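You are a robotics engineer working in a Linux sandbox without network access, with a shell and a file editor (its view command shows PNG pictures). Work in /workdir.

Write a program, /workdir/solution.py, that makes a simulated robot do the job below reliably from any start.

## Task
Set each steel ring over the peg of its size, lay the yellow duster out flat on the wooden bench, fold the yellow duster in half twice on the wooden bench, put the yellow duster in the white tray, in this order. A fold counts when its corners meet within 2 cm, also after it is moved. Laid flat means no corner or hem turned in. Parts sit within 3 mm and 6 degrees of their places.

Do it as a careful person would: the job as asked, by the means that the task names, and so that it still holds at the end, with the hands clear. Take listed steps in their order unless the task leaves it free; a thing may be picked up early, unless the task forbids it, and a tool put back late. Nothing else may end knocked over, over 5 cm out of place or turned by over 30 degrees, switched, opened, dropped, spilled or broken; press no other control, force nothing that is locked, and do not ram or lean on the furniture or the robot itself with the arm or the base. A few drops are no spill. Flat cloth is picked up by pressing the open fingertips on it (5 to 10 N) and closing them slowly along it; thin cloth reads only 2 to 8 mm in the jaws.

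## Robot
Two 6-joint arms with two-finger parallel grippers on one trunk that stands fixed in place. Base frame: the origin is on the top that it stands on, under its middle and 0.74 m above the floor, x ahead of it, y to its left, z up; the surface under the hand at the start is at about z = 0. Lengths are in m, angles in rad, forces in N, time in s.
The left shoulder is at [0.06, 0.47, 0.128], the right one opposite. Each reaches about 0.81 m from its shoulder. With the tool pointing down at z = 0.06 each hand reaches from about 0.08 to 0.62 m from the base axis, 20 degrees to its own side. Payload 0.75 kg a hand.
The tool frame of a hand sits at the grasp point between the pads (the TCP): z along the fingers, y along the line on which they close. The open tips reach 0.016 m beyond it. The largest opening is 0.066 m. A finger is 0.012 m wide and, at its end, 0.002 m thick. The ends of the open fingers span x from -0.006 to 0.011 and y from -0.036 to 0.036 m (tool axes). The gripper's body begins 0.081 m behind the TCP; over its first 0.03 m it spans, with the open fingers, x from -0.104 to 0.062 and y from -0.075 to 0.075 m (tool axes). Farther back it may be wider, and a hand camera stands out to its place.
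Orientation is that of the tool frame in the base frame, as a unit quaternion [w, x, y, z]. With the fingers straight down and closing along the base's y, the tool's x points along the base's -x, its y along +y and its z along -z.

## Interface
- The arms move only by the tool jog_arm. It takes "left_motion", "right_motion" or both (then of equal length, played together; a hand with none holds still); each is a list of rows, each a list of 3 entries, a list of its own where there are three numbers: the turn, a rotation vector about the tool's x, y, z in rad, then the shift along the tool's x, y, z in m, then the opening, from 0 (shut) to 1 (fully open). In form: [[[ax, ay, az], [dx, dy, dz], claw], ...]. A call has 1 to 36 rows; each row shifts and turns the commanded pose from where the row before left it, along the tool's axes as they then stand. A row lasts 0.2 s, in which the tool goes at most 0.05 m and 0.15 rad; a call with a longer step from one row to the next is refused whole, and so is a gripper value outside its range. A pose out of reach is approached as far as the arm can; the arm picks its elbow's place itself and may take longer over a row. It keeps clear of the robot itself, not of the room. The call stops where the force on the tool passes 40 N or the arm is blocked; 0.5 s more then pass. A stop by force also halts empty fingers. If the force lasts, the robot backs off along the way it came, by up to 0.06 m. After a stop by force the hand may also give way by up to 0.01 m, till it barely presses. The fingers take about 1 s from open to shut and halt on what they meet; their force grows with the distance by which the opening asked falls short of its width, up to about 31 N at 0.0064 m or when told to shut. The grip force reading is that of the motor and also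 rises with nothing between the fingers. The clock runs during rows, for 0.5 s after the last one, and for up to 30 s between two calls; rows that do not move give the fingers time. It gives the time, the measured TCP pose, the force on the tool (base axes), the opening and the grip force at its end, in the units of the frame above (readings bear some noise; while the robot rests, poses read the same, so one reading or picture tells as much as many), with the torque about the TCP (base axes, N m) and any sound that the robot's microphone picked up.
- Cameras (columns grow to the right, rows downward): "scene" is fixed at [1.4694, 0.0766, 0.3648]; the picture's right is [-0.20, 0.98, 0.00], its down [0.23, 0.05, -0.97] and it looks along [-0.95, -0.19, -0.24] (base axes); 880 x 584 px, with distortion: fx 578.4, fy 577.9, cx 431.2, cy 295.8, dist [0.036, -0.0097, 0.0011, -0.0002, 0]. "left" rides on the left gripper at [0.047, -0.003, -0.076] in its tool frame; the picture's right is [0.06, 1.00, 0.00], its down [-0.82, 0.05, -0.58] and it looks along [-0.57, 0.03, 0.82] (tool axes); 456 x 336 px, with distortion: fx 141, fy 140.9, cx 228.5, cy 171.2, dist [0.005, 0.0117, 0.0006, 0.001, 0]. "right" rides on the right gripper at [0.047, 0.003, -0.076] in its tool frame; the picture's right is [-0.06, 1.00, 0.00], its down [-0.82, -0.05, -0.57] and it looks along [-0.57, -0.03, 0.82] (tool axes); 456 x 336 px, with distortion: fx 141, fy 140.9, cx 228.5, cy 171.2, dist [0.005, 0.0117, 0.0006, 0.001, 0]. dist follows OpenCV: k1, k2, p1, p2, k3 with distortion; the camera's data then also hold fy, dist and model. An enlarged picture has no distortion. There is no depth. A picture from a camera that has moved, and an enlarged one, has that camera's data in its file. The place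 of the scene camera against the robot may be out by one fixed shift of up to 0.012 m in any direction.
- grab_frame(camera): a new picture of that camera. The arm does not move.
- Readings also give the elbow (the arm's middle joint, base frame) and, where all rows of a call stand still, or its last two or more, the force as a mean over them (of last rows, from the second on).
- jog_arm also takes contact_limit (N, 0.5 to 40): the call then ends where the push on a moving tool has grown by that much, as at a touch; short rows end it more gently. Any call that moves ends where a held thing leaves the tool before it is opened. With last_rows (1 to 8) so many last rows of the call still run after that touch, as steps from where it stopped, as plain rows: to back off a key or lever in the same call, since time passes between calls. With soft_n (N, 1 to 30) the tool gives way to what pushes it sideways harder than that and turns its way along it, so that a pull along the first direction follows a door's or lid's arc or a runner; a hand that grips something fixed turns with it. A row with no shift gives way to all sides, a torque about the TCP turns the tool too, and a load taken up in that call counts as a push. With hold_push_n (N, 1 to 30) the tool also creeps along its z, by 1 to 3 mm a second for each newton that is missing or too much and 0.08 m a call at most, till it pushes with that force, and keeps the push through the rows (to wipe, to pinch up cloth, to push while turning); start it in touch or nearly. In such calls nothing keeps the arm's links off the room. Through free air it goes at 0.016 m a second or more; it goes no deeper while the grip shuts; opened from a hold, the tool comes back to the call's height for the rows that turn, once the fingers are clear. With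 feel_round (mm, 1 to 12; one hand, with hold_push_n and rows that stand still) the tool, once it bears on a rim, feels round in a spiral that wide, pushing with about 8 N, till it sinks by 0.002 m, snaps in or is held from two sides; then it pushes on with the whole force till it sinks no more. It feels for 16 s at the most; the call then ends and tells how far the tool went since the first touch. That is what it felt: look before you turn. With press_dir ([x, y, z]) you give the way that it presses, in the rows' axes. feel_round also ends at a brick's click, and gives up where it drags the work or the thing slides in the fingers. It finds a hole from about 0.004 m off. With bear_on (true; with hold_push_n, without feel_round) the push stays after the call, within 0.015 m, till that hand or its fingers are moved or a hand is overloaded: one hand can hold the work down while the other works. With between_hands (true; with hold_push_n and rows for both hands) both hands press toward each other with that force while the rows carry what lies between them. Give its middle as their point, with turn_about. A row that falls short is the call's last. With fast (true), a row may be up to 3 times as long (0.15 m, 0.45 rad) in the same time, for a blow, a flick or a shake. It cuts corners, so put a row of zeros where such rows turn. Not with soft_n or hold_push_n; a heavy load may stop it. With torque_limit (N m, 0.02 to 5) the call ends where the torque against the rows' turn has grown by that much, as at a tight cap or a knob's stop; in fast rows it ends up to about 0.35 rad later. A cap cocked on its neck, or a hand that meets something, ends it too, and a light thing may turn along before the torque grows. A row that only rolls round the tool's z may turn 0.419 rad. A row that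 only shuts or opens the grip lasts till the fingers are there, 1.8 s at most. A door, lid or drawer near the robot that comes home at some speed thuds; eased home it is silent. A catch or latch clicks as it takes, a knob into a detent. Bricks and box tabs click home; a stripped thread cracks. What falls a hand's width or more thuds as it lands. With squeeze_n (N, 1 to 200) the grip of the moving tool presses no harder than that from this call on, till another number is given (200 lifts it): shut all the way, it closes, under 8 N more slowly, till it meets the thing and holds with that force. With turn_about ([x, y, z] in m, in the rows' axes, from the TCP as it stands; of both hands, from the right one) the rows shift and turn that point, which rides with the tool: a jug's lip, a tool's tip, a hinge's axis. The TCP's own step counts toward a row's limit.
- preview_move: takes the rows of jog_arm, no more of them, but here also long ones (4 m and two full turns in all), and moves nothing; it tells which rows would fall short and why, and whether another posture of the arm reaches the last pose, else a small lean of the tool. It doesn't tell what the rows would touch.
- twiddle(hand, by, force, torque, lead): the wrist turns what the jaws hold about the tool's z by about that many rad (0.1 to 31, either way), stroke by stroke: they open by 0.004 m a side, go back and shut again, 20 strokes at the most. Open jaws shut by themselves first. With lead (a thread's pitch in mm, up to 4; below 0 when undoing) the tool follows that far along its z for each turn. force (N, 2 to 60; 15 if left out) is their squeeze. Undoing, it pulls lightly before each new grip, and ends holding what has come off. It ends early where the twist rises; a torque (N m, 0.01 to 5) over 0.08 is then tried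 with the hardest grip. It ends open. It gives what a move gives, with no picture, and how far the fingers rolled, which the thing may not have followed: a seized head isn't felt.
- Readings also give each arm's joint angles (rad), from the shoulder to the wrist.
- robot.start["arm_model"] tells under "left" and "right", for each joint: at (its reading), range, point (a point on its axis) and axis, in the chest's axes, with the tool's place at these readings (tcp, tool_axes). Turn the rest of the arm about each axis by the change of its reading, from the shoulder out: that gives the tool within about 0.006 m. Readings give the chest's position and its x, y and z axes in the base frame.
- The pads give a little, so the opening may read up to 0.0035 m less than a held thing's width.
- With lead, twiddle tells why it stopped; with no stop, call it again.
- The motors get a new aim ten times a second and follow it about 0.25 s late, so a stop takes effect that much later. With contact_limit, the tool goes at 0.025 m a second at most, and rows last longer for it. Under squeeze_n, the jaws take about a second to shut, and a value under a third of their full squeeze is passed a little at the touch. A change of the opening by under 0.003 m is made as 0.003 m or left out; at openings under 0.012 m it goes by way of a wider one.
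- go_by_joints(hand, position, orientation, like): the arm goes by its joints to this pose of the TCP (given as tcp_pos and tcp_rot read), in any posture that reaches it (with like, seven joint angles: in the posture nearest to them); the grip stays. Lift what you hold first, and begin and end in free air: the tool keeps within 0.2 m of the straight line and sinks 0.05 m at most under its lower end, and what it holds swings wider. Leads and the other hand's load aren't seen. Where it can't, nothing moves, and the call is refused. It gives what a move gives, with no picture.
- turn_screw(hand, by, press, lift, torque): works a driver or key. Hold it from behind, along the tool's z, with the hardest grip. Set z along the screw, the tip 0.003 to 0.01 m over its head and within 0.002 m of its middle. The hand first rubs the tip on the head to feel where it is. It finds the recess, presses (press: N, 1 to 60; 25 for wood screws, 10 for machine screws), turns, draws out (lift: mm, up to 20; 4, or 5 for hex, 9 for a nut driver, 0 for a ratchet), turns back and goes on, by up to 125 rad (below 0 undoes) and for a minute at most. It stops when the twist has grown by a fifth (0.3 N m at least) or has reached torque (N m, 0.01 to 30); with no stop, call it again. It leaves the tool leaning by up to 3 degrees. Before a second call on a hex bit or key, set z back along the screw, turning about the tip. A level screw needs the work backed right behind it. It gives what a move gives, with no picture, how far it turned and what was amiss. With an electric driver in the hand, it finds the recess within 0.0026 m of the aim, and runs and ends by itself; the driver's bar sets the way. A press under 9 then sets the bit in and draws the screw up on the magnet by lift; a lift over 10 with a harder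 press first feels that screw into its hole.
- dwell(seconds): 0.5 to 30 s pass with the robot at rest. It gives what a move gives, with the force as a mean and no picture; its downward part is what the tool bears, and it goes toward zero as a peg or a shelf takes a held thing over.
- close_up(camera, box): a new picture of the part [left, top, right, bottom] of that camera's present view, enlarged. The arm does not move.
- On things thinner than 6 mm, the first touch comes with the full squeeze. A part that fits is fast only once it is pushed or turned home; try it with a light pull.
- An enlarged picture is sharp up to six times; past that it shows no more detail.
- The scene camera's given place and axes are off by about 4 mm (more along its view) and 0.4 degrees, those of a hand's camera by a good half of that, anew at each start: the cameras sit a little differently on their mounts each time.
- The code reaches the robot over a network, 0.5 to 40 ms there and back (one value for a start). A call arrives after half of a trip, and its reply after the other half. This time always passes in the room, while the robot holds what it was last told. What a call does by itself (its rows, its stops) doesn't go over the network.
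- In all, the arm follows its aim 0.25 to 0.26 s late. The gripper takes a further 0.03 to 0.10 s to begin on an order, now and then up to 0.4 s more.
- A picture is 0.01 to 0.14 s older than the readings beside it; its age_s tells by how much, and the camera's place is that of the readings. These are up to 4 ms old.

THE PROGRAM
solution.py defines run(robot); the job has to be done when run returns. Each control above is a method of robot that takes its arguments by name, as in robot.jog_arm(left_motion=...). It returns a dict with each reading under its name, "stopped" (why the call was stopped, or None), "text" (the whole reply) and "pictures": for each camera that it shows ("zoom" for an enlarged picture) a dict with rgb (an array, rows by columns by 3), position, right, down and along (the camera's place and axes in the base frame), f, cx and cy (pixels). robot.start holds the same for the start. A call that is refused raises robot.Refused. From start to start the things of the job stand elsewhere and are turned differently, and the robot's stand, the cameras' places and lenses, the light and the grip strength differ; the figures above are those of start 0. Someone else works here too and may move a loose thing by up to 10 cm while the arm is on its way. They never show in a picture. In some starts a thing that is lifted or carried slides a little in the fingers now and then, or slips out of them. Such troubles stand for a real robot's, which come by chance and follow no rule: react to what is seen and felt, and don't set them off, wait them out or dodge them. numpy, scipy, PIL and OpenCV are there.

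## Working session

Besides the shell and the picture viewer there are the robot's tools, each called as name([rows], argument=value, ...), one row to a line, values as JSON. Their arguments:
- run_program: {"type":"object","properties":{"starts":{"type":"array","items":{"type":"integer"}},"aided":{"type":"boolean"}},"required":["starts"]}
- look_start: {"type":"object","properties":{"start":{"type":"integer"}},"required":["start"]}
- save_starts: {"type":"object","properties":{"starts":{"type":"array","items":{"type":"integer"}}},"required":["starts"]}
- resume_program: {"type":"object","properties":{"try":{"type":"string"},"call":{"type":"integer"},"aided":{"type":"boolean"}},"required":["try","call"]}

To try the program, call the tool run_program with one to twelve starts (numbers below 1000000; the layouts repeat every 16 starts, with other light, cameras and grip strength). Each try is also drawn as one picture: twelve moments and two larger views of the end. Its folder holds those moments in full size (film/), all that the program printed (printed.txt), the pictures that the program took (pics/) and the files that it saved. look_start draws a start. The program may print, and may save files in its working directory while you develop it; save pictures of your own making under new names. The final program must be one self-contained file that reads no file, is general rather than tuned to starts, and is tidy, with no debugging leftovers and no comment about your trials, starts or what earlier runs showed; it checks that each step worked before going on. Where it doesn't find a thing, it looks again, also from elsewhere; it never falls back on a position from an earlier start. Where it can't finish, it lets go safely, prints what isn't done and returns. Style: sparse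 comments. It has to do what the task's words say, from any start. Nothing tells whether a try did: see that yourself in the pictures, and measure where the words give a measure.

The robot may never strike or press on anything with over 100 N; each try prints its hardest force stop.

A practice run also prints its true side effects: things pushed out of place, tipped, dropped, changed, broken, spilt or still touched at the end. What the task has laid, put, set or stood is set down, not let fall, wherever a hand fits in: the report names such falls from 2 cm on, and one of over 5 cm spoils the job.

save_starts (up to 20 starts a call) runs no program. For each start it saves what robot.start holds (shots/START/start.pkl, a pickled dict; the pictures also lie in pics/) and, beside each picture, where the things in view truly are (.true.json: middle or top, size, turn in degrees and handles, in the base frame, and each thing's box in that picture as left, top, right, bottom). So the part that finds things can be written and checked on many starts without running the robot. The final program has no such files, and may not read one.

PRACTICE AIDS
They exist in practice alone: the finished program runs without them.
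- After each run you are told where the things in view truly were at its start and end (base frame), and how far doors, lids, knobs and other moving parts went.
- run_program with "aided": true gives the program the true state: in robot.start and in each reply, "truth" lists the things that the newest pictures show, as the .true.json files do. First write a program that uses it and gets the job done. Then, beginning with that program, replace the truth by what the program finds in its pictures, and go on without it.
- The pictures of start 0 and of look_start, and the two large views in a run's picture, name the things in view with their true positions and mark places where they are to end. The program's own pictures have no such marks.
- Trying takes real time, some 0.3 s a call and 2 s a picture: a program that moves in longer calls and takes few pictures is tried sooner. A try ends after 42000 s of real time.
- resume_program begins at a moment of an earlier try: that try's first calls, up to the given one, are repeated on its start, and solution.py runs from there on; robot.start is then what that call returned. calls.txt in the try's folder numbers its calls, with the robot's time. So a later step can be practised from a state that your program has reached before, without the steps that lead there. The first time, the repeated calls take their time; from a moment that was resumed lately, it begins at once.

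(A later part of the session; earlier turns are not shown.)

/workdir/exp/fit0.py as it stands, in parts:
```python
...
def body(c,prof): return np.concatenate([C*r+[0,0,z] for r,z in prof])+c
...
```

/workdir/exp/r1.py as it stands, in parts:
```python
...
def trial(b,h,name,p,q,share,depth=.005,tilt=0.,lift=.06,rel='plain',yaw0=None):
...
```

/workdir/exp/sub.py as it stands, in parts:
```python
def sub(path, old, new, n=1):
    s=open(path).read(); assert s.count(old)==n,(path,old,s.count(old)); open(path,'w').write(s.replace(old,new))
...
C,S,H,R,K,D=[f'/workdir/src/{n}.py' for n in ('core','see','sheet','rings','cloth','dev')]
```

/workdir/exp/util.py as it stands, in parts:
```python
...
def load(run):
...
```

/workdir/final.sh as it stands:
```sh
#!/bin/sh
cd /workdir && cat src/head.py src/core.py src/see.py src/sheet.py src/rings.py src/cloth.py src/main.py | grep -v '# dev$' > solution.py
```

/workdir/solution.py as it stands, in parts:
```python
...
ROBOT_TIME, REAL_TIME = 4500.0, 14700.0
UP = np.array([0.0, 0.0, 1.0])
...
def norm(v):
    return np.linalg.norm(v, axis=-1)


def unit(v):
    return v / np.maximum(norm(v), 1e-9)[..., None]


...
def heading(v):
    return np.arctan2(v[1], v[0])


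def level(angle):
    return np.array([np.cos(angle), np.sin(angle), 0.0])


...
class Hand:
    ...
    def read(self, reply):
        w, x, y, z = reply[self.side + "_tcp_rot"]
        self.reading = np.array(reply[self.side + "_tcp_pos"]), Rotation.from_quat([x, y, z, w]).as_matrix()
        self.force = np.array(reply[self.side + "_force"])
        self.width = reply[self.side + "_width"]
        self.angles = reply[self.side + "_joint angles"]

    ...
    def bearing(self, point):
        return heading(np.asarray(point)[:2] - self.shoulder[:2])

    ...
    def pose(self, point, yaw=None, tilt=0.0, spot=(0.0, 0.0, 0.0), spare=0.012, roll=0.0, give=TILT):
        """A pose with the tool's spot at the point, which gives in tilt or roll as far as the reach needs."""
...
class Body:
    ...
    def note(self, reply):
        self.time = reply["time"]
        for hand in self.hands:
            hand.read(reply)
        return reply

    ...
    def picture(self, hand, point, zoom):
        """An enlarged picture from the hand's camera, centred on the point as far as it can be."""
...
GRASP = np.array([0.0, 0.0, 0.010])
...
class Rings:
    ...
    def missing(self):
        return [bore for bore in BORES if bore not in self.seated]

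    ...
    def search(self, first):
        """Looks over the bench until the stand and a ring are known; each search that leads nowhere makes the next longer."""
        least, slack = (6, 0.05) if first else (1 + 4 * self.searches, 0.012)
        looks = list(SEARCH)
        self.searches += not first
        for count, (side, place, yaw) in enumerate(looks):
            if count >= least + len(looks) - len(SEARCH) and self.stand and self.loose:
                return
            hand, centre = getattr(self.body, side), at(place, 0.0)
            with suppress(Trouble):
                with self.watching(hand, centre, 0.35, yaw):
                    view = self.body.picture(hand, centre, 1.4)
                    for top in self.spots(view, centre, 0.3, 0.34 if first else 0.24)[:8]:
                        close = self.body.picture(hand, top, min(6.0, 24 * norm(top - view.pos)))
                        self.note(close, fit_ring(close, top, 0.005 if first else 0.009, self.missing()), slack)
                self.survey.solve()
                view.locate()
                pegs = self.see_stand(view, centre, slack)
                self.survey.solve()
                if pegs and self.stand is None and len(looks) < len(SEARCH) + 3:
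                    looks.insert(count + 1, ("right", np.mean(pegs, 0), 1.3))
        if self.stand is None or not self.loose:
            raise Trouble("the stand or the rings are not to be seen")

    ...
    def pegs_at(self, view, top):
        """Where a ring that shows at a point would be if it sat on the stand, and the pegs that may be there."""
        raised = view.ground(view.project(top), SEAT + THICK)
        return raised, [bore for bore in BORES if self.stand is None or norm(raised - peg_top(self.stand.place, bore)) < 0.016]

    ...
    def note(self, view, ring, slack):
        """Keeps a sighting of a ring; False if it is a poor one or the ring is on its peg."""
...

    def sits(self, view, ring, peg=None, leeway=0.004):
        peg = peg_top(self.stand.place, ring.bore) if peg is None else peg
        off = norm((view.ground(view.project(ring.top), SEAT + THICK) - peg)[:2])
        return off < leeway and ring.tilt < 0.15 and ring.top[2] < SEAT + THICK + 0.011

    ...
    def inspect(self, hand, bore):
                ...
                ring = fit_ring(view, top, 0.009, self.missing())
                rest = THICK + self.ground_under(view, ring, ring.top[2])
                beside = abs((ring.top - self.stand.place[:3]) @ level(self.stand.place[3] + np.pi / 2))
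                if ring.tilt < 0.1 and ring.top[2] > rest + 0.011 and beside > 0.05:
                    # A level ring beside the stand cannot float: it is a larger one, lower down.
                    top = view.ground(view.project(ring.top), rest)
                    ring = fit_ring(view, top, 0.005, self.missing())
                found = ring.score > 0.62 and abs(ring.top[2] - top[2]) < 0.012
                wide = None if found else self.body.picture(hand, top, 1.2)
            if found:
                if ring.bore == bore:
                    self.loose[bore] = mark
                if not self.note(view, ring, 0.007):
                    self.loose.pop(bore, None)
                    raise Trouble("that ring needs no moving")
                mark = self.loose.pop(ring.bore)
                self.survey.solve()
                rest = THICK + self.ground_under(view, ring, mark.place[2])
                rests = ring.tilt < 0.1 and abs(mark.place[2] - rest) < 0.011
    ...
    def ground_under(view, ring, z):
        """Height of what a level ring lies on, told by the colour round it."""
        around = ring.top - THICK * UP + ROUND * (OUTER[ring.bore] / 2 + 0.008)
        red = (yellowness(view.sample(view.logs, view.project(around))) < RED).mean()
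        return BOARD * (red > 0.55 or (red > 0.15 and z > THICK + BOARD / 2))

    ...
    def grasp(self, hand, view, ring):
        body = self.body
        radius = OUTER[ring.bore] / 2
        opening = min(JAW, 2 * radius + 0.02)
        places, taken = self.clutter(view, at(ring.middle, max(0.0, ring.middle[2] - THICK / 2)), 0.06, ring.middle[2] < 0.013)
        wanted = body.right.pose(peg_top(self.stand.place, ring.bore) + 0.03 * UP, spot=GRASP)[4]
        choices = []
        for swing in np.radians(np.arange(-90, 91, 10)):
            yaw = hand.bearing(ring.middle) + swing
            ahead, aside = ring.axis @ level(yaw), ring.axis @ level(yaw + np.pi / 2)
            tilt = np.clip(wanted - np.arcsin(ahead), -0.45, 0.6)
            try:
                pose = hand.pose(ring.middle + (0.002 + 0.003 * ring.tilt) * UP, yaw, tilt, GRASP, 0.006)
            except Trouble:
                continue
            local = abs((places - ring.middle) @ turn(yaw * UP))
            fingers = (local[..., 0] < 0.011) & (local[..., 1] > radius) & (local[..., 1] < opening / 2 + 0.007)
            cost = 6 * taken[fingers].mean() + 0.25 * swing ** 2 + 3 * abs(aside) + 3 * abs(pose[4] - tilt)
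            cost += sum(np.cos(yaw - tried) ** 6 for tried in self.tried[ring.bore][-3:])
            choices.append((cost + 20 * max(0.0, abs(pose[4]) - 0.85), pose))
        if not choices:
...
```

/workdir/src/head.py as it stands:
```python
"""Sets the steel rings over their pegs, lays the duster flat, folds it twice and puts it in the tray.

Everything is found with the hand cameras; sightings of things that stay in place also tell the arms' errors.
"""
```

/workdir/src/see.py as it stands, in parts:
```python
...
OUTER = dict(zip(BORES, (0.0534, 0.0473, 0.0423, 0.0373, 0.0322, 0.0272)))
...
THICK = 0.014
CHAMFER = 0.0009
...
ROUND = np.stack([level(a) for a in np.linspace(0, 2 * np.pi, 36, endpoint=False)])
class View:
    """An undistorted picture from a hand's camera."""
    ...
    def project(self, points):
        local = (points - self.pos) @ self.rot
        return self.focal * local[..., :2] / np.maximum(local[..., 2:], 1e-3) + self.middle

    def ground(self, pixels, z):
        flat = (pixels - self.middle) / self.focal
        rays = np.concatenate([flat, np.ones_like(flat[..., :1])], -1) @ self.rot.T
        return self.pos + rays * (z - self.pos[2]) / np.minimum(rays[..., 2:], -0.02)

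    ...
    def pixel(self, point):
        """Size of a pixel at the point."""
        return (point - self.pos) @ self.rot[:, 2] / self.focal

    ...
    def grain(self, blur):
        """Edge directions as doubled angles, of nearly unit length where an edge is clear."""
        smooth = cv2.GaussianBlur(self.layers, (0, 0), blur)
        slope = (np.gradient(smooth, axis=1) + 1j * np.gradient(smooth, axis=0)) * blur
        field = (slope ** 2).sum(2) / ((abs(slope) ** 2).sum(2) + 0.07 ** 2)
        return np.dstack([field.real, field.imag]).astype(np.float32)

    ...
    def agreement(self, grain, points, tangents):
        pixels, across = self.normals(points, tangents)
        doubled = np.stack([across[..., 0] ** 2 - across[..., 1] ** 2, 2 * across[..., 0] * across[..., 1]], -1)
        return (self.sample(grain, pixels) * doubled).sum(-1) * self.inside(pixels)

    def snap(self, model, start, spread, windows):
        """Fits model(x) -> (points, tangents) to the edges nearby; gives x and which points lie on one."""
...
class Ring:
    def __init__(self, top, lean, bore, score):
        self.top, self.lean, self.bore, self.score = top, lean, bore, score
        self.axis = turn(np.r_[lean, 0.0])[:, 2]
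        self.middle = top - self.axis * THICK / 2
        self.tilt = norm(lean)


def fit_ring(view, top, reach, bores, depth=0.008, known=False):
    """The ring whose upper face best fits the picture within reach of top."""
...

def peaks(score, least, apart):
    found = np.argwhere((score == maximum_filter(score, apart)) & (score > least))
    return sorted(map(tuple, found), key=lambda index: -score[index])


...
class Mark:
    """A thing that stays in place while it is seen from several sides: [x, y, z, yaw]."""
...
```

```bash
cd /workdir && cat src/core.py; cat exp/cs.py
```

```text
import time
from contextlib import contextmanager, suppress
from itertools import permutations

import cv2
import numpy as np
from scipy.ndimage import gaussian_filter1d, maximum_filter
from scipy.optimize import least_squares
from scipy.spatial.transform import Rotation

ROBOT_TIME, REAL_TIME = 4500.0, 14700.0
UP = np.array([0.0, 0.0, 1.0])
DOWN = np.diag([-1.0, 1.0, -1.0])
TIP = 0.016
JAW = 0.066
TILT, ROLL, BOTH = (1, 0), (0, 1), (1, 1)
UPPER_ARM, FOREARM, WRIST = 0.306, 0.3, 0.2
# Expected errors of an arm: six joint offsets, its base's shift, its camera's turn and shift.
ARM_ERRORS = np.r_[[0.011] * 3, [0.035] * 3, [0.004] * 3, [0.005] * 3, [0.002] * 3]
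# How far each joint rests from its command: by its load, and to either side by its friction.
SAG = np.array([0.0, 0.018, 0.003, 0.0, 0.004, 0.002])
PLAY = np.array([0.007, 0.022, 0.025, 0.02, 0.014, 0.013])
# Balls that cover a gripper: their places in tool axes and their radii.
BULK = np.array([[0, 0.022, -0.015, 0.025], [0, -0.022, -0.015, 0.025], [0, 0.038, -0.085, 0.038], [0, -0.038, -0.085, 0.038],
                 [0.025, 0, -0.09, 0.038], [-0.07, 0, -0.1, 0.036], [0, 0, -0.15, 0.05]])


class Trouble(Exception):
    """A step could not be done."""


# A picture that shows nothing of what is sought may also leave a fit without data.
SETBACKS = (Trouble, ValueError, IndexError)


def turn(vector):
    return Rotation.from_rotvec(vector).as_matrix()


def turn_of(matrix):
    return Rotation.from_matrix(matrix).as_rotvec()


def norm(v):
    return np.linalg.norm(v, axis=-1)


def unit(v):
    return v / np.maximum(norm(v), 1e-9)[..., None]


def limited(v, length):
    return v * length / max(length, norm(v))


def wrap(angle):
    return (angle + np.pi) % (2 * np.pi) - np.pi


def heading(v):
    return np.arctan2(v[1], v[0])


def level(angle):
    return np.array([np.cos(angle), np.sin(angle), 0.0])


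def at(point, z):
    return np.array([point[0], point[1], z])


def moved(pose, shift):
    return np.r_[pose[:3] + shift, pose[3:]]


def axes_of(pose):
    """Tool axes of a pose [x, y, z, yaw, tilt, roll]; tilt points the fingers ahead."""
    return Rotation.from_euler("ZYX", [pose[3], -pose[4], pose[5]]).as_matrix() @ DOWN


def eye(distance, angle=0.09):
    """A point in the hand camera's clear view, in tool axes."""
    return np.array([0.047 - distance * np.sin(angle), 0.0, distance * np.cos(angle) - 0.076])


def room(ours, theirs):
    return (norm(ours[:, None, :3] - theirs[:, :3]) - ours[:, None, 3] - theirs[:, 3]).min()


class Hand:
    """One arm. Poses are true ones; `errors` ties them to what the motors read."""

    def __init__(self, side, start):
        self.side = side
        self.sign = 1 if side == "left" else -1
        self.shoulder = np.array(start["chest position"]) + start["arm_model"][side]["point"][1]
        self.errors = np.zeros(len(ARM_ERRORS))
        self.read(start)
        self.sent = self.reading
        self.home = [*self.angles[:6], 0.0]
        self.adrift = False
        self.grip = 1.0
        self.lens = start["pictures"][side]
        pos, rot = self.reading
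        axes = np.c_[self.lens["right"], self.lens["down"], self.lens["along"]]
        self.mount = (self.lens["position"] - pos) @ rot, Rotation.from_matrix(rot.T @ axes).as_matrix()

    def read(self, reply):
        w, x, y, z = reply[self.side + "_tcp_rot"]
        self.reading = np.array(reply[self.side + "_tcp_pos"]), Rotation.from_quat([x, y, z, w]).as_matrix()
        self.force = np.array(reply[self.side + "_force"])
        self.width = reply[self.side + "_width"]
        self.angles = reply[self.side + "_joint angles"]

    def joints(self, pos, rot):
        """Points and axes of the six joints."""
        wrist = pos - WRIST * rot[:, 2]
        span = wrist - self.shoulder
        side = level(heading(span) + np.pi / 2)
        lift = np.arccos(min(1.0, (UPPER_ARM ** 2 + span @ span - FOREARM ** 2) / (2 * UPPER_ARM * norm(span))))
        elbow = self.shoulder + UPPER_ARM * turn(-lift * side) @ unit(span)
        fore = unit(wrist - elbow)
        return (np.array([self.shoulder, self.shoulder, elbow, wrist, wrist, wrist]),
                np.array([UP, side, side, fore, unit(np.cross(fore, rot[:, 2])), rot[:, 2]]))

    def true(self, pos, rot):
        points, axes = self.joints(pos, rot)
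        shifted = pos
        for point, axis, offset in zip(points[::-1], axes[::-1], self.errors[5::-1]):
            swing = turn(axis * offset)
            shifted, rot = point + swing @ (shifted - point), swing @ rot
        return shifted + self.errors[6:9], rot

    def as_read(self, pose):
        wanted = axes_of(pose)
        pos, rot = pose[:3], wanted
        for _ in range(3):
            true_pos, true_rot = self.true(pos, rot)
            pos, rot = pos + pose[:3] - true_pos, wanted @ true_rot.T @ rot
        return pos, rot

    def pose_of(self, reading):
        pos, rot = self.true(*reading)
        yaw, pitch, roll = Rotation.from_matrix(rot @ DOWN).as_euler("ZYX")
        return np.r_[pos, self.bearing(pos) + wrap(yaw - self.bearing(pos)), -pitch, roll]

    @property
    def now(self):
        return self.pose_of(self.reading)

    @property
    def aim(self):
        return self.pose_of(self.sent)

    @property
    def tips(self):
        pos, rot = self.true(*self.reading)
        return pos + TIP * rot[:, 2]

    @property
    def rest(self):
        return self.pose(np.array([0.3, 0.33 * self.sign, 0.23]))

    def camera(self, reading):
        pos, rot = self.true(*reading)
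        return pos + rot @ (self.mount[0] + self.errors[12:]), rot @ turn(self.errors[9:12]) @ self.mount[1]

    def bearing(self, point):
        return heading(np.asarray(point)[:2] - self.shoulder[:2])

    def reaches(self, pose, spare=0.012):
        pos, rot = self.as_read(pose)
        points, axes = self.joints(pos, rot)
        return (norm(points[3] - self.shoulder) < UPPER_ARM + FOREARM - spare
                and points[2, 2] - self.shoulder[2] > 0.048 + spare
                and axes[3] @ axes[5] > np.cos(2.19 - 6 * spare))

    def pose(self, point, yaw=None, tilt=0.0, spot=(0.0, 0.0, 0.0), spare=0.012, roll=0.0, give=TILT):
        """A pose with the tool's spot at the point, which gives in tilt or roll as far as the reach needs."""
        bearing = self.bearing(point)
        yaw = bearing if yaw is None else bearing + wrap(yaw - bearing)
        way = unit(level(bearing - yaw)[:2] * give)
        for extra in np.arange(0, 1.3, 0.04):
            pose = np.r_[point, yaw, np.array([tilt, roll]) + extra * way]
            pose[:3] -= axes_of(pose) @ spot
            if self.reaches(pose, spare):
                return pose
        raise Trouble(f"the {self.side} hand does not reach {np.round(point, 2)}")

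    def balls(self, pose):
        """[x, y, z, radius] of balls that cover the gripper and the forearm."""
        rot = axes_of(pose)
        elbow, wrist = self.joints(pose[:3], rot)[0][2:4]
        return np.r_[np.c_[pose[:3] + BULK[:, :3] @ rot.T, BULK[:, 3]], np.c_[np.linspace(wrist, elbow, 6), np.full(6, 0.05)]]

    def rates(self, pose):
        """Change of the pose with each joint."""
        points, axes = self.joints(*self.as_read(pose))
        angles = np.c_[UP, -level(pose[3] + np.pi / 2), -axes_of(pose)[:, 0]]
        return np.r_[np.cross(axes, pose[:3] - points).T, np.linalg.solve(angles, axes.T)]

    def row(self, pose, grip):
        """The row from the commanded pose to this one, drawn in where it lies beyond the arm's length."""
        last_pos, last_rot = self.sent
        pos, rot = self.as_read(pose)
        span = pos - WRIST * rot[:, 2] - self.shoulder
        furthest = np.sqrt(max(0.01, (UPPER_ARM + FOREARM - 0.0015) ** 2 - span[2] ** 2))
        pos = pos - max(0.0, norm(span[:2]) - furthest) * level(heading(span))
        swing, step = limited(turn_of(last_rot.T @ rot), 0.149), limited((pos - last_pos) @ last_rot, 0.0495)
        self.sent, self.grip = (last_pos + last_rot @ step, last_rot @ turn(swing)), float(grip)
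        return [swing.tolist(), step.tolist(), self.grip]


class Body:
    """Moves the hands, keeps track of their commanded poses and takes their pictures."""

    def __init__(self, robot):
        self.robot = robot
        self.left = Hand("left", robot.start)
        self.right = Hand("right", robot.start)
        self.hands = (self.left, self.right)
        self.stopped = False
        self.time = robot.start["time"]
        self.began = time.time()

    def time_left(self):
        """Seconds on the robot's clock that fit into the real time allowed, at the pace at which it has run so far."""
        pace = (time.time() - self.began + 1.0) / (self.time + 1.0)
        return min(ROBOT_TIME, REAL_TIME / pace) - self.time

    def other(self, hand):
        return self.right if hand is self.left else self.left

    def note(self, reply):
        self.time = reply["time"]
        for hand in self.hands:
            hand.read(reply)
        return reply

    def play(self, tracks, **options):
        """Runs {hand: [(pose, grip), ...]}, a row an entry. False if it did not run as asked."""
        for first in range(0, len(next(iter(tracks.values()))), 36):
            rows = {hand.side + "_motion": [hand.row(*step) for step in track[first:first + 36]]
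                    for hand, track in tracks.items()}
            try:
                reply = self.note(self.robot.jog_arm(**rows, **options))
            except self.robot.Refused as refusal:
                for hand in tracks:
                    hand.sent, hand.adrift = hand.reading, True
                raise Trouble(f"a move was refused: {refusal}") from None
            dev_note(self, reply, rows, options)  # dev
            self.stopped = bool(reply["stopped"])
            if self.stopped or "out of reach" in reply["text"]:
                lost = [hand for hand in tracks if self.stopped or norm((hand.now - hand.aim)[:3]) > 0.03]
                for hand in tracks:
                    hand.adrift = True
                    hand.sent = hand.reading if hand in lost else hand.sent
                if lost:
                    return False
        return True

    def anchor(self, hand, pose, like):
        """Goes by the joints, which also makes the arm's commanded pose known again after a stop."""
        pos, rot = hand.as_read(pose)
        orientation = np.roll(Rotation.from_matrix(rot).as_quat(), 1).tolist()
        with suppress(self.robot.Refused):
            self.note(self.robot.go_by_joints(hand=hand.side, position=pos.tolist(), orientation=orientation, like=like))
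            hand.sent, hand.adrift = (pos, rot), False

    def move(self, goals, speed=0.22, grip=None, hold=0, **options):
        """Moves {hand: pose or list of poses} together on straight legs."""
        paths = {hand: np.vstack([hand.aim, poses]) for hand, poses in goals.items()}
        tracks = {hand: [] for hand in goals}
        for leg in range(1, len(next(iter(paths.values())))):
            steps = [path[leg] - path[leg - 1] for path in paths.values()]
            rows = int(max(max(norm(step[:3]) / (0.2 * speed), norm(step[3:]) / 0.125) for step in steps)) + 1
            for hand, path in paths.items():
                opening = hand.grip if grip is None else min(1.0, grip / JAW)
                tracks[hand] += [(pose, opening) for pose in np.linspace(path[leg - 1], path[leg], rows + 1)[1:]]
        return self.play({hand: track + track[-1:] * hold for hand, track in tracks.items()}, **options)

    def shift(self, hand, shift, **options):
        return self.move({hand: moved(hand.aim, shift)}, **options)

    def rise(self, hand, z):
        """Goes straight up until the readings show the height."""
        for _ in range(3):
            if hand.now[2] < z:
                self.shift(hand, (z + 0.015 - hand.now[2]) * UP, speed=0.1)

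    def turns(self, legs):
        """Who goes when: both hands at once, or one after the other where that leaves them more room."""
        if len(legs) == 1:
            return [legs]
        left, right = ([hand.balls(pose) for pose in np.linspace(*legs[hand][:2], 9)] for hand in self.hands)
        rooms = np.array([[room(ours, theirs) for theirs in right] for ours in left])
        orders = [(rooms.diagonal().min() + 0.005, [self.hands]),
                  (min(rooms[:, 0].min(), rooms[-1].min()), [[self.left], [self.right]]),
                  (min(rooms[0].min(), rooms[:, -1].min()), [[self.right], [self.left]])]
        if orders[0][0] < 0.03: log('   rooms', [round(o[0] * 1000) for o in orders])  # dev
        return max(orders, key=lambda order: min(order[0], 0.03))[1]

    def travel(self, goals, height=0.09, **options):
        """Goes to {hand: pose} at no less than the height, and makes up for a stop on the way."""
        def raised(pose):
            return moved(pose, max(0.0, height - pose[2]) * UP)

        for _ in range(3):
            for hand in goals:
                if abs(hand.angles[4]) > 2.3 or hand.angles[5] < 0:
                    log('UNWIND', hand.side, hand.angles)  # dev
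                    self.anchor(hand, hand.pose(at(hand.shoulder + 0.4 * level(hand.bearing(hand.now)), 0.24)), hand.home)
            legs = {hand: [raised(hand.aim), raised(goal), goal] for hand, goal in goals.items()}
            for hands in self.turns(legs):
                if not self.move({hand: legs[hand] for hand in hands}, **options):
                    break
            if all(norm((hand.now - goal)[:3]) < 0.03 for hand, goal in goals.items()):
                for hand, goal in goals.items():
                    if hand.adrift and goal[2] > 0.085:
                        self.anchor(hand, goal, hand.angles)
                return
            for hand in goals:
                hand.sent, hand.adrift = hand.reading, True
        raise Trouble("an arm is held up")

    def alone(self, hand, goal, height, **options):
        """Travels with one hand while the other gets out of the way."""
        other = self.other(hand)
        if other.sign * other.aim[1] > 0.3:
            self.travel({hand: goal}, height, **options)
        elif hand.width < hand.grip * JAW + 0.005:
            self.travel({other: other.rest, hand: goal}, height, **options)
        else:
            self.travel({other: other.rest})
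            self.travel({hand: goal}, height, **options)

    def ease(self, goals, tolerance, way=-UP, **options):
        """Arrives at {hand: pose} with each joint's friction taken up for going on that way."""
        leads, backs = {}, {}
        for hand, goal in goals.items():
            rates = hand.rates(goal)
            onward = np.linalg.solve(rates, [*way, 0, 0, 0])
            ways = np.where(onward < -0.1, -1.0, 1.0)
            leads[hand] = rates @ (ways * PLAY - SAG)
            backs[hand] = -rates @ (2.4 * ways * PLAY + 0.006 * onward)
        for _ in range(3):
            self.move({hand: [goal + leads[hand] + share * backs[hand] for share in (1.2, 0.25)]
                       for hand, goal in goals.items()}, speed=0.14, **options)
            self.move({hand: goal + hand.aim - hand.now for hand, goal in goals.items()}, speed=0.05)
            leads = {hand: hand.aim - hand.now for hand in goals}
            for hand, goal in goals.items(): log('   ease', (hand.now - goal) * 1000)  # dev
            if all(norm((hand.now - goal)[:3] * [1, 1, 0.3]) < tolerance for hand, goal in goals.items()):
                return True
        return False

    def picture(self, hand, point, zoom):
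        """An enlarged picture from the hand's camera, centred on the point as far as it can be."""
        pos, rot = hand.camera(hand.reading)
        local = (point - pos) @ rot
        size = np.array(hand.lens["rgb"].shape[1::-1])
        middle = hand.lens["f"] * local[:2] / max(local[2], 0.01) + [hand.lens["cx"], hand.lens["cy"]]
        corner = np.clip(middle - size / zoom / 2, 0, size - size / zoom)
        box = np.r_[corner, corner + size / zoom].astype(int).tolist()
        reply = self.robot.close_up(camera=hand.side, box=box)
        dev_pic(reply, hand.side, box, self)  # dev
        return View(reply["pictures"]["zoom"], hand)
import sys, glob, json, os, numpy as np, cv2
def times(run):
    return {int(l.split()[0]): (float(l.split()[1]), l.split()[3]) for l in open(f'{run}/calls.txt') if l[0].isdigit()}
def pics(run):
    return sorted(glob.glob(f'{run}/pics/*_zoom.png'), key=lambda p: int(os.path.basename(p).split('_')[0]))
def sheet(run, files, out, w=213, cols=6):
    tiles = []
    for p in files:
        im = cv2.imread(p); h = int(w * 336 / 456)
        im = cv2.resize(im, (w, h), interpolation=cv2.INTER_AREA)
        cv2.putText(im, os.path.basename(p).split('_')[0], (2, 14), 0, 0.5, (255, 0, 0), 2)
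        tiles.append(im)
    while len(tiles) % cols: tiles.append(0 * tiles[0])
    cv2.imwrite(out, np.vstack([np.hstack(tiles[i:i + cols]) for i in range(0, len(tiles), cols)]))
if __name__ == '__main__':
    run = glob.glob(f'runs/{sys.argv[1]}')[0]
    f = pics(run)
    if ',' in sys.argv[2]:
        want = [int(x) for x in sys.argv[2].split(',') if x]; f = [p for p in f if int(os.path.basename(p).split('_')[0]) in want]
    else:
        a, b = map(int, sys.argv[2].split('-')); f = [p for p in f if a <= int(os.path.basename(p).split('_')[0]) <= b]
    cols = int(sys.argv[3]) if len(sys.argv) > 3 else 6
    sheet(run, f, '/tmp/cs.png', 1280 // cols, cols); print(len(f))
```

```bash
cd /workdir && awk 'NR>=95 && NR<=290' runs/035_start241/calls.txt | cut -c1-110; ls runs/035_start241/pics | grep png | head -120 | tr '\n' ' '
```

```text
95 94.3 s jog_arm
96 94.3 s close_up
97 96.5 s jog_arm
98 97.5 s jog_arm
99 98.6 s jog_arm
100 99.5 s jog_arm
101 100.8 s jog_arm
102 101.5 s jog_arm
103 102.4 s jog_arm
104 103.2 s jog_arm
105 104.6 s jog_arm
106 105.5 s jog_arm
107 108.4 s jog_arm
108 108.4 s close_up
109 109.8 s jog_arm
110 110.5 s jog_arm
111 112.1 s jog_arm
112 113.0 s jog_arm
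113 114.5 s jog_arm
114 115.5 s jog_arm
115 116.2 s jog_arm
116 116.9 s jog_arm
117 117.7 s jog_arm
118 118.6 s jog_arm
119 120.3 s jog_arm
120 120.3 s close_up
121 123.2 s jog_arm
122 123.2 s close_up
123 125.7 s jog_arm
124 126.4 s jog_arm
125 127.4 s jog_arm
126 128.1 s jog_arm
127 128.8 s jog_arm
128 130.3 s jog_arm
129 131.2 s jog_arm
130 132.1 s jog_arm
131 135.3 s jog_arm
132 135.4 s close_up
133 136.3 s jog_arm
134 137.5 s jog_arm
135 138.2 s jog_arm
136 138.9 s jog_arm
137 140.3 s jog_arm
138 141.4 s jog_arm
139 143.6 s jog_arm
140 143.6 s close_up
141 145.3 s jog_arm
142 146.0 s jog_arm
143 147.6 s jog_arm
144 148.7 s jog_arm
145 149.6 s jog_arm
146 150.8 s jog_arm
147 151.7 s jog_arm
148 152.4 s jog_arm
149 154.5 s jog_arm
150 157.1 s jog_arm
151 157.8 s go_by_joints
152 160.8 s jog_arm
153 160.8 s close_up
154 163.2 s jog_arm
155 164.1 s jog_arm
156 165.0 s jog_arm
157 165.8 s jog_arm
158 166.9 s jog_arm
159 167.9 s jog_arm
160 168.8 s jog_arm
161 172.0 s jog_arm
162 175.5 s jog_arm
163 176.3 s go_by_joints
164 176.3 s close_up
165 176.5 s close_up
166 176.8 s close_up
167 177.1 s close_up
168 180.3 s jog_arm
169 180.3 s close_up
170 180.7 s close_up
171 183.5 s jog_arm
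172 183.5 s close_up
173 185.9 s jog_arm
174 186.6 s jog_arm
175 188.5 s jog_arm
176 189.3 s jog_arm
177 190.2 s jog_arm
178 191.1 s jog_arm
179 191.9 s jog_arm
180 193.0 s jog_arm
181 193.9 s jog_arm
182 195.1 s jog_arm
183 198.1 s jog_arm
184 198.1 s close_up
185 199.1 s jog_arm
186 200.4 s jog_arm
187 201.4 s jog_arm
188 202.1 s jog_arm
189 203.2 s jog_arm
190 204.3 s jog_arm
191 206.5 s jog_arm
192 206.5 s close_up
193 208.4 s jog_arm
194 209.2 s jog_arm
195 210.7 s jog_arm
196 211.6 s jog_arm
197 212.6 s jog_arm
198 213.7 s jog_arm
199 214.6 s jog_arm
200 215.4 s jog_arm
201 218.9 s jog_arm
202 218.9 s close_up
203 220.5 s jog_arm
204 221.3 s jog_arm
205 223.0 s jog_arm
206 223.8 s jog_arm
207 225.6 s jog_arm
208 226.5 s jog_arm
209 227.2 s jog_arm
210 228.0 s jog_arm
211 228.7 s jog_arm
212 229.6 s jog_arm
213 231.0 s jog_arm
214 231.0 s close_up
215 234.6 s jog_arm
216 234.6 s close_up
217 234.8 s close_up
218 235.1 s close_up
219 238.2 s jog_arm
220 244.0 s jog_arm
221 244.0 s close_up
222 244.3 s close_up
223 245.7 s jog_arm
224 250.6 s jog_arm
225 252.4 s jog_arm
226 252.4 s close_up
227 252.7 s close_up
228 255.5 s jog_arm
229 255.6 s close_up
230 255.8 s close_up
231 256.0 s close_up
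232 259.7 s jog_arm
233 259.7 s close_up
234 259.9 s close_up
235 260.2 s close_up
236 260.5 s close_up
237 263.4 s jog_arm
238 263.4 s close_up
239 266.1 s jog_arm
240 266.1 s close_up
241 269.4 s jog_arm
242 269.4 s close_up
243 269.6 s close_up
244 272.8 s jog_arm
245 272.8 s close_up
246 273.0 s close_up
247 273.2 s close_up
248 276.3 s jog_arm
249 276.3 s close_up
250 276.5 s close_up
251 276.8 s close_up
252 279.8 s jog_arm
253 286.2 s jog_arm
254 286.2 s close_up
255 288.7 s jog_arm
256 293.6 s jog_arm
257 294.5 s go_by_joints
258 296.1 s jog_arm
259 302.7 s jog_arm
260 302.7 s close_up
261 305.0 s jog_arm
262 310.0 s jog_arm
263 312.0 s jog_arm
264 318.3 s jog_arm
265 318.4 s close_up
266 318.5 s close_up
267 318.8 s close_up
268 321.4 s jog_arm
269 326.3 s jog_arm
270 327.2 s go_by_joints
271 329.8 s jog_arm
272 329.8 s close_up
273 330.0 s close_up
274 330.3 s close_up
275 330.5 s close_up
276 330.8 s close_up
277 331.0 s close_up
278 331.3 s close_up
279 336.3 s jog_arm
280 336.3 s close_up
281 336.5 s close_up
282 336.8 s close_up
283 337.1 s close_up
284 337.4 s close_up
285 340.0 s jog_arm
286 340.0 s close_up
287 340.2 s close_up
288 345.4 s jog_arm
289 345.5 s close_up
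290 345.7 s close_up
000_left.png 000_right.png 000_scene.png 002_zoom.png 003_zoom.png 004_zoom.png 005_zoom.png 006_zoom.png 009_zoom.png 010_zoom.png 011_zoom.png 012_zoom.png 013_zoom.png 015_zoom.png 016_zoom.png 017_zoom.png 018_zoom.png 019_zoom.png 020_zoom.png 023_zoom.png 024_zoom.png 025_zoom.png 028_zoom.png 029_zoom.png 030_zoom.png 031_zoom.png 032_zoom.png 034_zoom.png 035_zoom.png 036_zoom.png 039_zoom.png 050_zoom.png 059_zoom.png 061_zoom.png 071_zoom.png 080_zoom.png 082_zoom.png 094_zoom.png 1013_zoom.png 1015_zoom.png 1017_zoom.png 1019_zoom.png 1021_zoom.png 1023_zoom.png 1025_zoom.png 1040_zoom.png 1042_zoom.png 1044_zoom.png 1052_zoom.png 1059_zoom.png 1061_zoom.png 1073_zoom.png 1075_zoom.png 1078_zoom.png 1093_zoom.png 1095_zoom.png 1097_zoom.png 1099_zoom.png 109_zoom.png 1114_zoom.png 1116_zoom.png 1118_zoom.png 111_zoom.png 1120_zoom.png 126_zoom.png 139_zoom.png 142_zoom.png 153_zoom.png 162_zoom.png 177_zoom.png 190_zoom.png 191_zoom.png 192_zoom.png 193_zoom.png 195_zoom.png 196_zoom.png 199_zoom.png 212_zoom.png 221_zoom.png 232_zoom.png 245_zoom.png 247_zoom.png 248_zoom.png 249_zoom.png 253_zoom.png 254_zoom.png 258_zoom.png 259_zoom.png 261_zoom.png 262_zoom.png 263_zoom.png 266_zoom.png 267_zoom.png 268_zoom.png 269_zoom.png 271_zoom.png 273_zoom.png 275_zoom.png 276_zoom.png 278_zoom.png 279_zoom.png 280_zoom.png 283_zoom.png 284_zoom.png 285_zoom.png 288_zoom.png 295_zoom.png 301_zoom.png 302_zoom.png 303_zoom.png 309_zoom.png 310_zoom.png 311_zoom.png 312_zoom.png 313_zoom.png 314_zoom.png 315_zoom.png 317_zoom.png 318_zoom.png 319_zoom.png 
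```

```bash
cd /workdir && python3 exp/cs.py 035_start241 150-335 7; cat runs/035_start241/pics/190_zoom.json | head -c 900; ls exp
```

```text
64
{"position": [0.5042, -0.3495, 0.3267], "right": [-0.9383, 0.3459, 0.0067], "down": [0.2614, 0.696, 0.6689], "along": [0.2267, 0.6293, -0.7434], "f": 200.1, "cx": 231.8, "cy": 236.4, "age_s": 0.027}apex.py
blunt.py
cl0.py
cl1.py
cs.py
drag.py
e1.py
e2.py
e3.py
e4.py
e5.py
e6.py
f1.py
f2.py
ff.py
ff2.py
fit0.py
flats.py
folds.py
folds2.py
irons.py
joints.py
lays.py
lib0.py
lint.py
lips.py
m1.py
mids.py
midt.py
midt2.py
mock.py
mockres.py
modes.py
off.py
pk.py
pk2.py
pk3.py
r1.py
r2.py
r3.py
r4.py
res.py
ridge.py
ridge2.py
ridge3.py
ridge4.py
ridge5.py
rolls.py
rp.py
seq.py
shear.py
st1.py
stow.py
stows.py
strips.py
sub.py
sunk.py
t1.py
tamp.py
tamp2.py
terms.py
tips.py
tips2.py
tl.py
trails.py
util.py
x.py
z1.py
z2.py
z3.py
z4.py
z5.py
z6.py
```

View /tmp/cs.png

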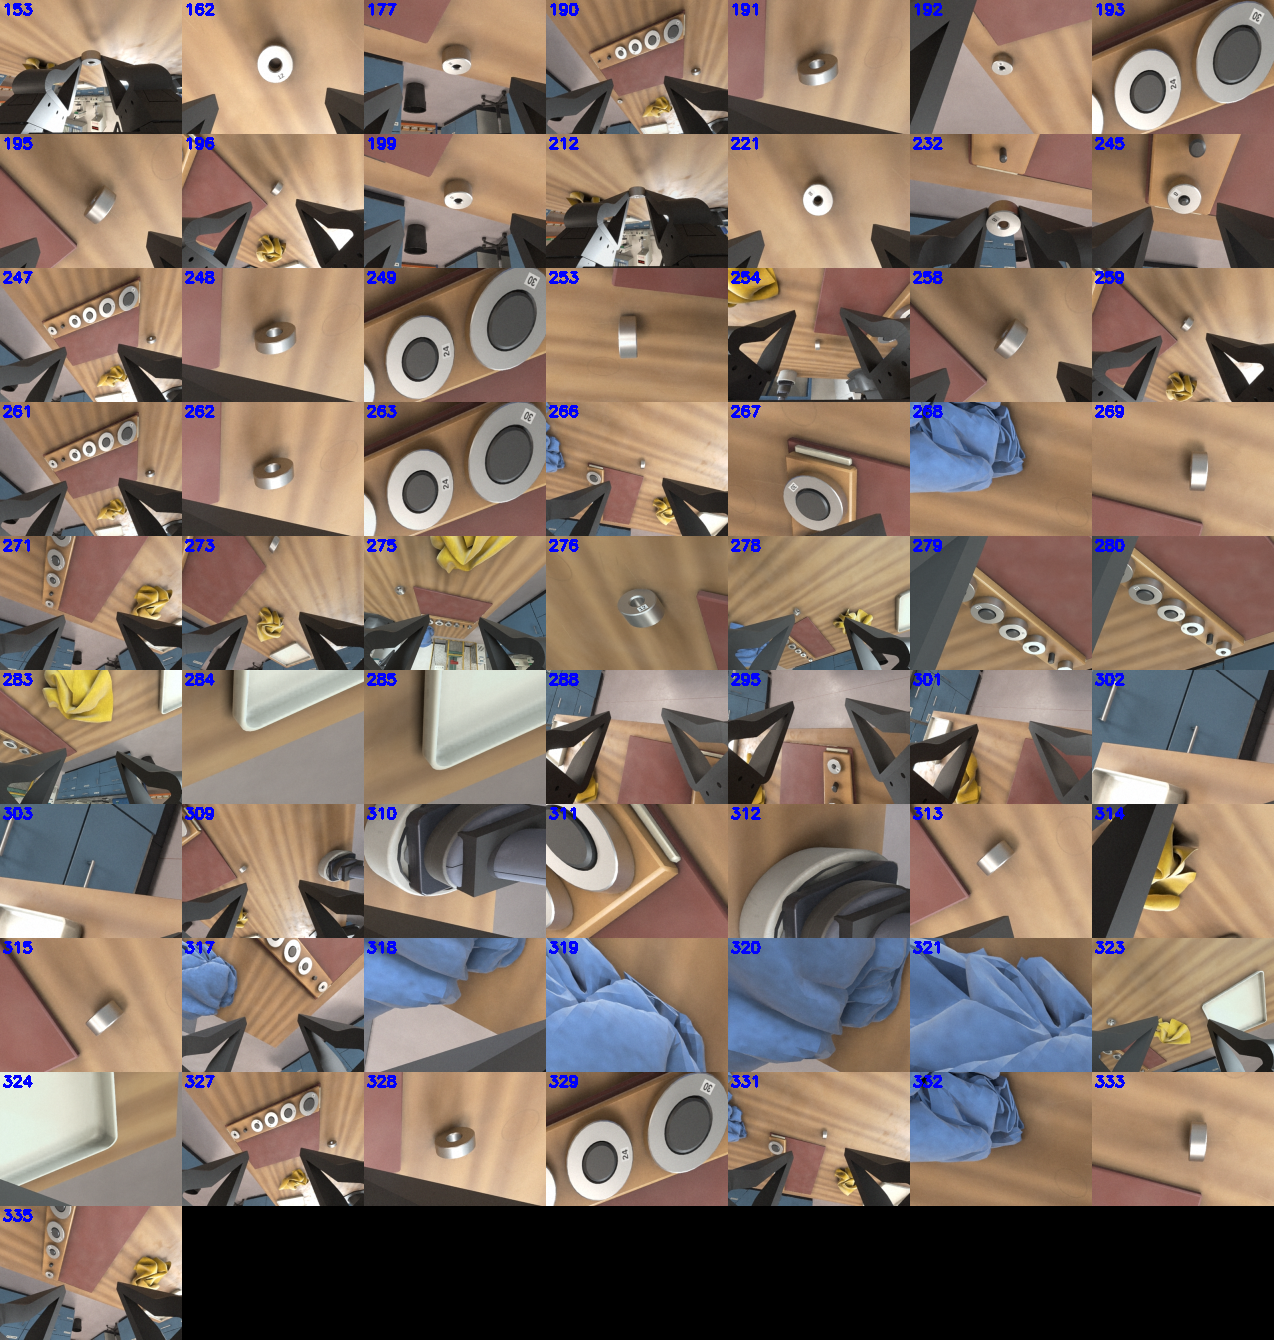

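```bash
cd /workdir && cp -r src /tmp/src_v14 && cat exp/sub.py; cat final.sh; ls *.sh src; cat > /tmp/ed.py <<'EOF'
exec(open('exp/sub.py').read())
sub(C, "ROBOT_TIME, REAL_TIME = 4500.0, 14700.0", "ROBOT_TIME, REAL_TIME = 4500.0, 38000.0")
sub('src/see.py', """        self.tilt = norm(lean)

""", """        self.tilt = norm(lean)
        self.upright = self.tilt > 1.5

""")
sub('src/see.py', """def peaks(score, least, apart):""", '''def upright_edges(middle, yaw, bore, sight):
    """Edges that show of a ring that stands on its rim and faces one way; the last eight points lie across the rim."""
    axis = level(yaw)
    side, face, radius = unit(np.cross(sight, axis)), axis * THICK / 2, (OUTER[bore] - CHAMFER) / 2
    spokes = ROUND @ np.array([side, np.cross(axis, side), axis])
    near, hole, far = spokes, spokes[::2], spokes[19:]
    ends = [sign * radius * side + share * face for sign in (-1, 1) for share in np.linspace(-0.6, 0.6, 4)]
    points = np.r_[near * radius + face, hole * bore / 2000 + face, far * radius - face, ends]
    return middle[..., None, :] + points, np.r_[np.cross(axis, np.r_[near, hole, far]), [axis] * 8]


def fit_upright(view, point, bores, ground, ahead):
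    """The ring standing on its rim that best fits the picture round a point; its top is the face that is not ahead."""
    sight = unit(point - view.pos)
    ticks = np.arange(-0.018, 0.0181, 0.0015)
    shifts = np.stack(np.meshgrid(ticks, ticks, [0.0]), -1).reshape(-1, 3)
    coarse, fine = (view.grain(max(1.0, blur / view.pixel(point))) for blur in (0.001, 0.0005))
    trials, rings = [], []
    for bore in bores:
        places = view.ground(view.project(point), ground + OUTER[bore] / 2) + shifts
        for yaw in heading(-sight) + np.linspace(-np.pi / 2, np.pi / 2, 19):
            match = view.agreement(coarse, *upright_edges(places, yaw, bore, sight)).mean(1)
            trials.append((match.max(), bore, places[match.argmax()], yaw))
    for _, bore, place, yaw in sorted(trials, key=lambda trial: -trial[0])[:4]:
        def model(x):
            return upright_edges(x[:3], x[3], bore, sight)
        x, _ = view.snap(model, np.r_[place, yaw], np.array([0.004, 0.004, 0.001, 0.15]), (0.002, 0.0012, 0.001))
        match = view.agreement(fine, *model(x))
        axis = level(x[3]) * np.copysign(1.0, -level(x[3]) @ ahead)
        score = min(match.mean(), match[-8:-4].mean() + 0.2, match[-4:].mean() + 0.2)
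        rings.append(Ring(x[:3] + axis * THICK / 2, np.cross(UP, axis)[:2] * np.pi / 2, bore, score))
    return max(rings, key=lambda ring: ring.score)


def peaks(score, least, apart):''')
sub(R, """                        self.note(close, fit_ring(close, top, 0.005 if first else 0.009, self.missing()), slack)
""", """                        ring = fit_ring(close, top, 0.005 if first else 0.009, self.missing())
                        if not self.note(close, ring, slack) and self.searches > 1:
                            ring = self.standing(close, ring, top)
                            if ring:
                                self.loose.setdefault(ring.bore, Mark(np.r_[ring.top, 0.0], ring.top[2], 0.006))
""")
sub(R, """    def sits(self, view, ring, peg=None, leeway=0.004):""", '''    def standing(self, view, lying, point):
        """The ring that stands on its rim at a point, if one fits there better than a lying one."""
        if self.missing() and self.stand and not self.pegs_at(view, point)[1]:
            ring = fit_upright(view, point, self.missing(), self.ground_under(view, lying, 0.0), level(view.hand.bearing(point)))
            if ring.score > max(0.62, lying.score):
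                return ring
        return None

    def sits(self, view, ring, peg=None, leeway=0.004):''')
sub(R, """                wide = None if found else self.body.picture(hand, top, 1.2)
            if found:
""", """                upright = None if found else self.standing(view, ring, top)
                wide = None if found or upright else self.body.picture(hand, top, 1.2)
            if upright:
                self.loose.pop(upright.bore, None)
                return view, upright
            if found:
""")
sub(R, """        choices = []
        for swing in np.radians(np.arange(-90, 91, 10)):""", """        point = ring.middle if ring.upright else ring.middle + (0.002 + 0.003 * ring.tilt) * UP
        choices = []
        for swing in np.radians(np.arange(-90, 91, 10)):""")
sub(R, "pose = hand.pose(ring.middle + (0.002 + 0.003 * ring.tilt) * UP, yaw, tilt, GRASP, 0.006)", "pose = hand.pose(point, yaw, tilt, GRASP, 0.006)")
EOF
python3 /tmp/ed.py && sh final.sh && cp solution.py /tmp/v15.py && cp src/final_v14.txt solution.py && cat > /tmp/up.py <<'EOF'
import sys, glob, json, os, random, numpy as np, cv2, time
sys.path.insert(0, '/tmp'); import v15 as S
from multiprocessing import Pool
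cv2.setNumThreads(1)
def view(p):
    j = json.load(open(p[:-4] + '.json')); v = S.View.__new__(S.View)
    v.focal = j['f']; v.middle = np.array([j['cx'], j['cy']]); v.pos = np.array(j['position'])
    v.rot = S.Rotation.from_matrix(np.c_[j['right'], j['down'], j['along']]).as_matrix()
    v.rgb = cv2.imread(p)[..., ::-1]
    v.logs = np.log(cv2.GaussianBlur(v.rgb.astype(np.float32), (0, 0), 0.8) + 6); l = np.exp(v.logs).mean(2)
    v.layers = np.dstack([l / np.median(l), 1.5 * (v.logs[..., 0] - v.logs[..., 2])]); return v
def one(a):
    p, bores = a; v = view(p)
    if v.focal < 380: return None
    pt = v.ground(np.array(v.rgb.shape[1::-1]) / 2, 0.019); t = time.time()
    try: r = S.fit_upright(v, pt, bores, 0.0, S.level(0.9))
    except Exception as e: return (p, -1, repr(e))
    return (p[5:], round(float(r.score), 2), r.bore, r.middle.round(3).tolist(), round(np.degrees(S.heading(r.axis))), round(time.time() - t, 2))
if __name__ == '__main__':
    pos = [191, 195, 248, 253, 258, 262, 269, 276, 313, 315, 328, 333]
    neg = [162, 177, 192, 193, 199, 221, 232, 245, 249, 263, 267, 268, 279, 280, 284, 285, 302, 303, 310, 311, 312, 314, 318, 319, 320, 321, 324, 329, 332]
    jobs = [(f'runs/035_start241/pics/{n:03d}_zoom.png', [12, 8, 16]) for n in pos + neg]
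    with Pool(os.cpu_count()) as P:
        for r in P.map(one, jobs): print(r)
EOF
OMP_NUM_THREADS=1 timeout 60 python3 /tmp/up.py; nproc
```

```text
def sub(path, old, new, n=1):
    s=open(path).read(); assert s.count(old)==n,(path,old,s.count(old)); open(path,'w').write(s.replace(old,new))
def between(path, a, b, new):
    s=open(path).read(); i=s.index(a); j=s.index(b,i) if b else len(s); open(path,'w').write(s[:i]+new+s[j:])
C,S,H,R,K,D=[f'/workdir/src/{n}.py' for n in ('core','see','sheet','rings','cloth','dev')]
#!/bin/sh
cd /workdir && cat src/head.py src/core.py src/see.py src/sheet.py src/rings.py src/cloth.py src/main.py | grep -v '# dev$' > solution.py
build.sh
final.sh

src:
cloth.py
cloth_v10.py
cloth_v11.py
cloth_v12.py
cloth_v13.py
cloth_v14.py
cloth_v2.py
cloth_v3.py
cloth_v4.py
cloth_v5.py
cloth_v6.py
cloth_v7.py
cloth_v8.py
cloth_v9.py
core.py
core_old.py
core_v1.py
core_v10.py
core_v11.py
core_v12.py
core_v13.py
core_v14.py
core_v5.py
core_v8.py
core_v9.py
dev.py
dev_v10.py
dev_v11.py
dev_v12.py
dev_v13.py
dev_v6.py
dev_v7.py
dev_v8.py
dev_v9.py
final_v13.txt
final_v14.txt
head.py
main.py
main_v13.py
main_v14.py
rings.py
rings_v1.py
rings_v10.py
rings_v11.py
rings_v12.py
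rings_v13.py
rings_v14.py
rings_v7.py
rings_v8.py
rings_v9.py
see.py
see_old.py
see_v1.py
see_v11.py
see_v12.py
see_v13.py
see_v14.py
sheet.py
sheet_v10.py
sheet_v11.py
sheet_v12.py
sheet_v13.py
sheet_v14.py
sheet_v7.py
sheet_v8.py
sheet_v9.py
('035_start241/pics/191_zoom.png', 0.59, 12, [0.331, -0.125, 0.016], -80, 0.63)
('035_start241/pics/195_zoom.png', 0.47, 12, [0.318, -0.122, 0.014], -78, 0.66)
('035_start241/pics/248_zoom.png', 0.59, 12, [0.33, -0.124, 0.016], -81, 0.67)
('035_start241/pics/253_zoom.png', 0.57, 12, [0.326, -0.118, 0.016], -82, 0.64)
('035_start241/pics/258_zoom.png', 0.48, 12, [0.318, -0.122, 0.014], -78, 0.62)
('035_start241/pics/262_zoom.png', 0.6, 12, [0.331, -0.125, 0.016], -80, 0.67)
('035_start241/pics/269_zoom.png', 0.71, 8, [0.321, -0.119, 0.011], -77, 0.68)
('035_start241/pics/276_zoom.png', 0.52, 12, [0.322, -0.14, 0.017], -76, 0.65)
('035_start241/pics/313_zoom.png', 0.6, 8, [0.32, -0.119, 0.014], -79, 0.66)
('035_start241/pics/315_zoom.png', 0.57, 8, [0.319, -0.12, 0.013], -79, 0.68)
('035_start241/pics/328_zoom.png', 0.61, 12, [0.331, -0.125, 0.016], -80, 0.68)
('035_start241/pics/333_zoom.png', 0.73, 8, [0.321, -0.12, 0.012], -78, 0.67)
('035_start241/pics/162_zoom.png', 0.3, 8, [0.252, -0.036, 0.014], 179, 0.65)
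('035_start241/pics/177_zoom.png', 0.26, 8, [0.719, -0.063, 0.013], -150, 0.59)
('035_start241/pics/192_zoom.png', 0.36, 8, [0.721, -0.068, 0.015], -127, 0.6)
('035_start241/pics/193_zoom.png', 0.21, 8, [0.451, -0.314, 0.014], -140, 0.6)
('035_start241/pics/199_zoom.png', 0.36, 8, [0.718, -0.063, 0.013], -152, 0.63)
('035_start241/pics/221_zoom.png', 0.39, 8, [0.257, -0.034, 0.014], 175, 0.65)
None
('035_start241/pics/245_zoom.png', 0.39, 12, [0.68, -0.296, 0.014], 179, 0.64)
('035_start241/pics/249_zoom.png', 0.18, 8, [0.453, -0.317, 0.014], -127, 0.59)
('035_start241/pics/263_zoom.png', 0.23, 8, [0.453, -0.316, 0.014], -134, 0.63)
('035_start241/pics/267_zoom.png', 0.38, 8, [0.402, -0.315, 0.014], -137, 0.59)
('035_start241/pics/268_zoom.png', 0.2, 8, [0.414, -0.424, 0.014], -153, 0.61)
('035_start241/pics/279_zoom.png', 0.23, 16, [0.511, -0.311, 0.019], -143, 0.63)
('035_start241/pics/280_zoom.png', 0.22, 12, [0.57, -0.313, 0.016], -139, 0.6)
('035_start241/pics/284_zoom.png', 0.16, 16, [0.696, 0.275, 0.019], 178, 0.61)
('035_start241/pics/285_zoom.png', 0.21, 8, [0.682, 0.269, 0.014], -98, 0.61)
('035_start241/pics/302_zoom.png', 0.15, 8, [0.754, 0.316, 0.013], 178, 0.61)
('035_start241/pics/303_zoom.png', 0.17, 12, [0.761, 0.253, 0.016], -92, 0.61)
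('035_start241/pics/310_zoom.png', 0.2, 16, [0.001, 0.071, 0.019], -137, 0.59)
('035_start241/pics/311_zoom.png', 0.07, 12, [0.378, -0.28, 0.017], -162, 0.59)
('035_start241/pics/312_zoom.png', 0.18, 8, [-0.02, -0.024, 0.014], -117, 0.63)
('035_start241/pics/314_zoom.png', 0.38, 12, [0.48, 0.093, 0.016], -50, 0.6)
('035_start241/pics/318_zoom.png', 0.28, 8, [0.4, -0.609, 0.014], 156, 0.58)
('035_start241/pics/319_zoom.png', 0.3, 12, [0.363, -0.436, 0.016], -63, 0.63)
('035_start241/pics/320_zoom.png', 0.13, 12, [0.39, -0.575, 0.016], -165, 0.62)
('035_start241/pics/321_zoom.png', 0.33, 8, [0.307, -0.446, 0.013], -68, 0.66)
('035_start241/pics/324_zoom.png', 0.18, 8, [0.68, 0.472, 0.013], -132, 0.61)
('035_start241/pics/329_zoom.png', 0.19, 8, [0.427, -0.28, 0.013], -135, 0.64)
('035_start241/pics/332_zoom.png', 0.19, 8, [0.414, -0.423, 0.014], -154, 0.64)
2
```

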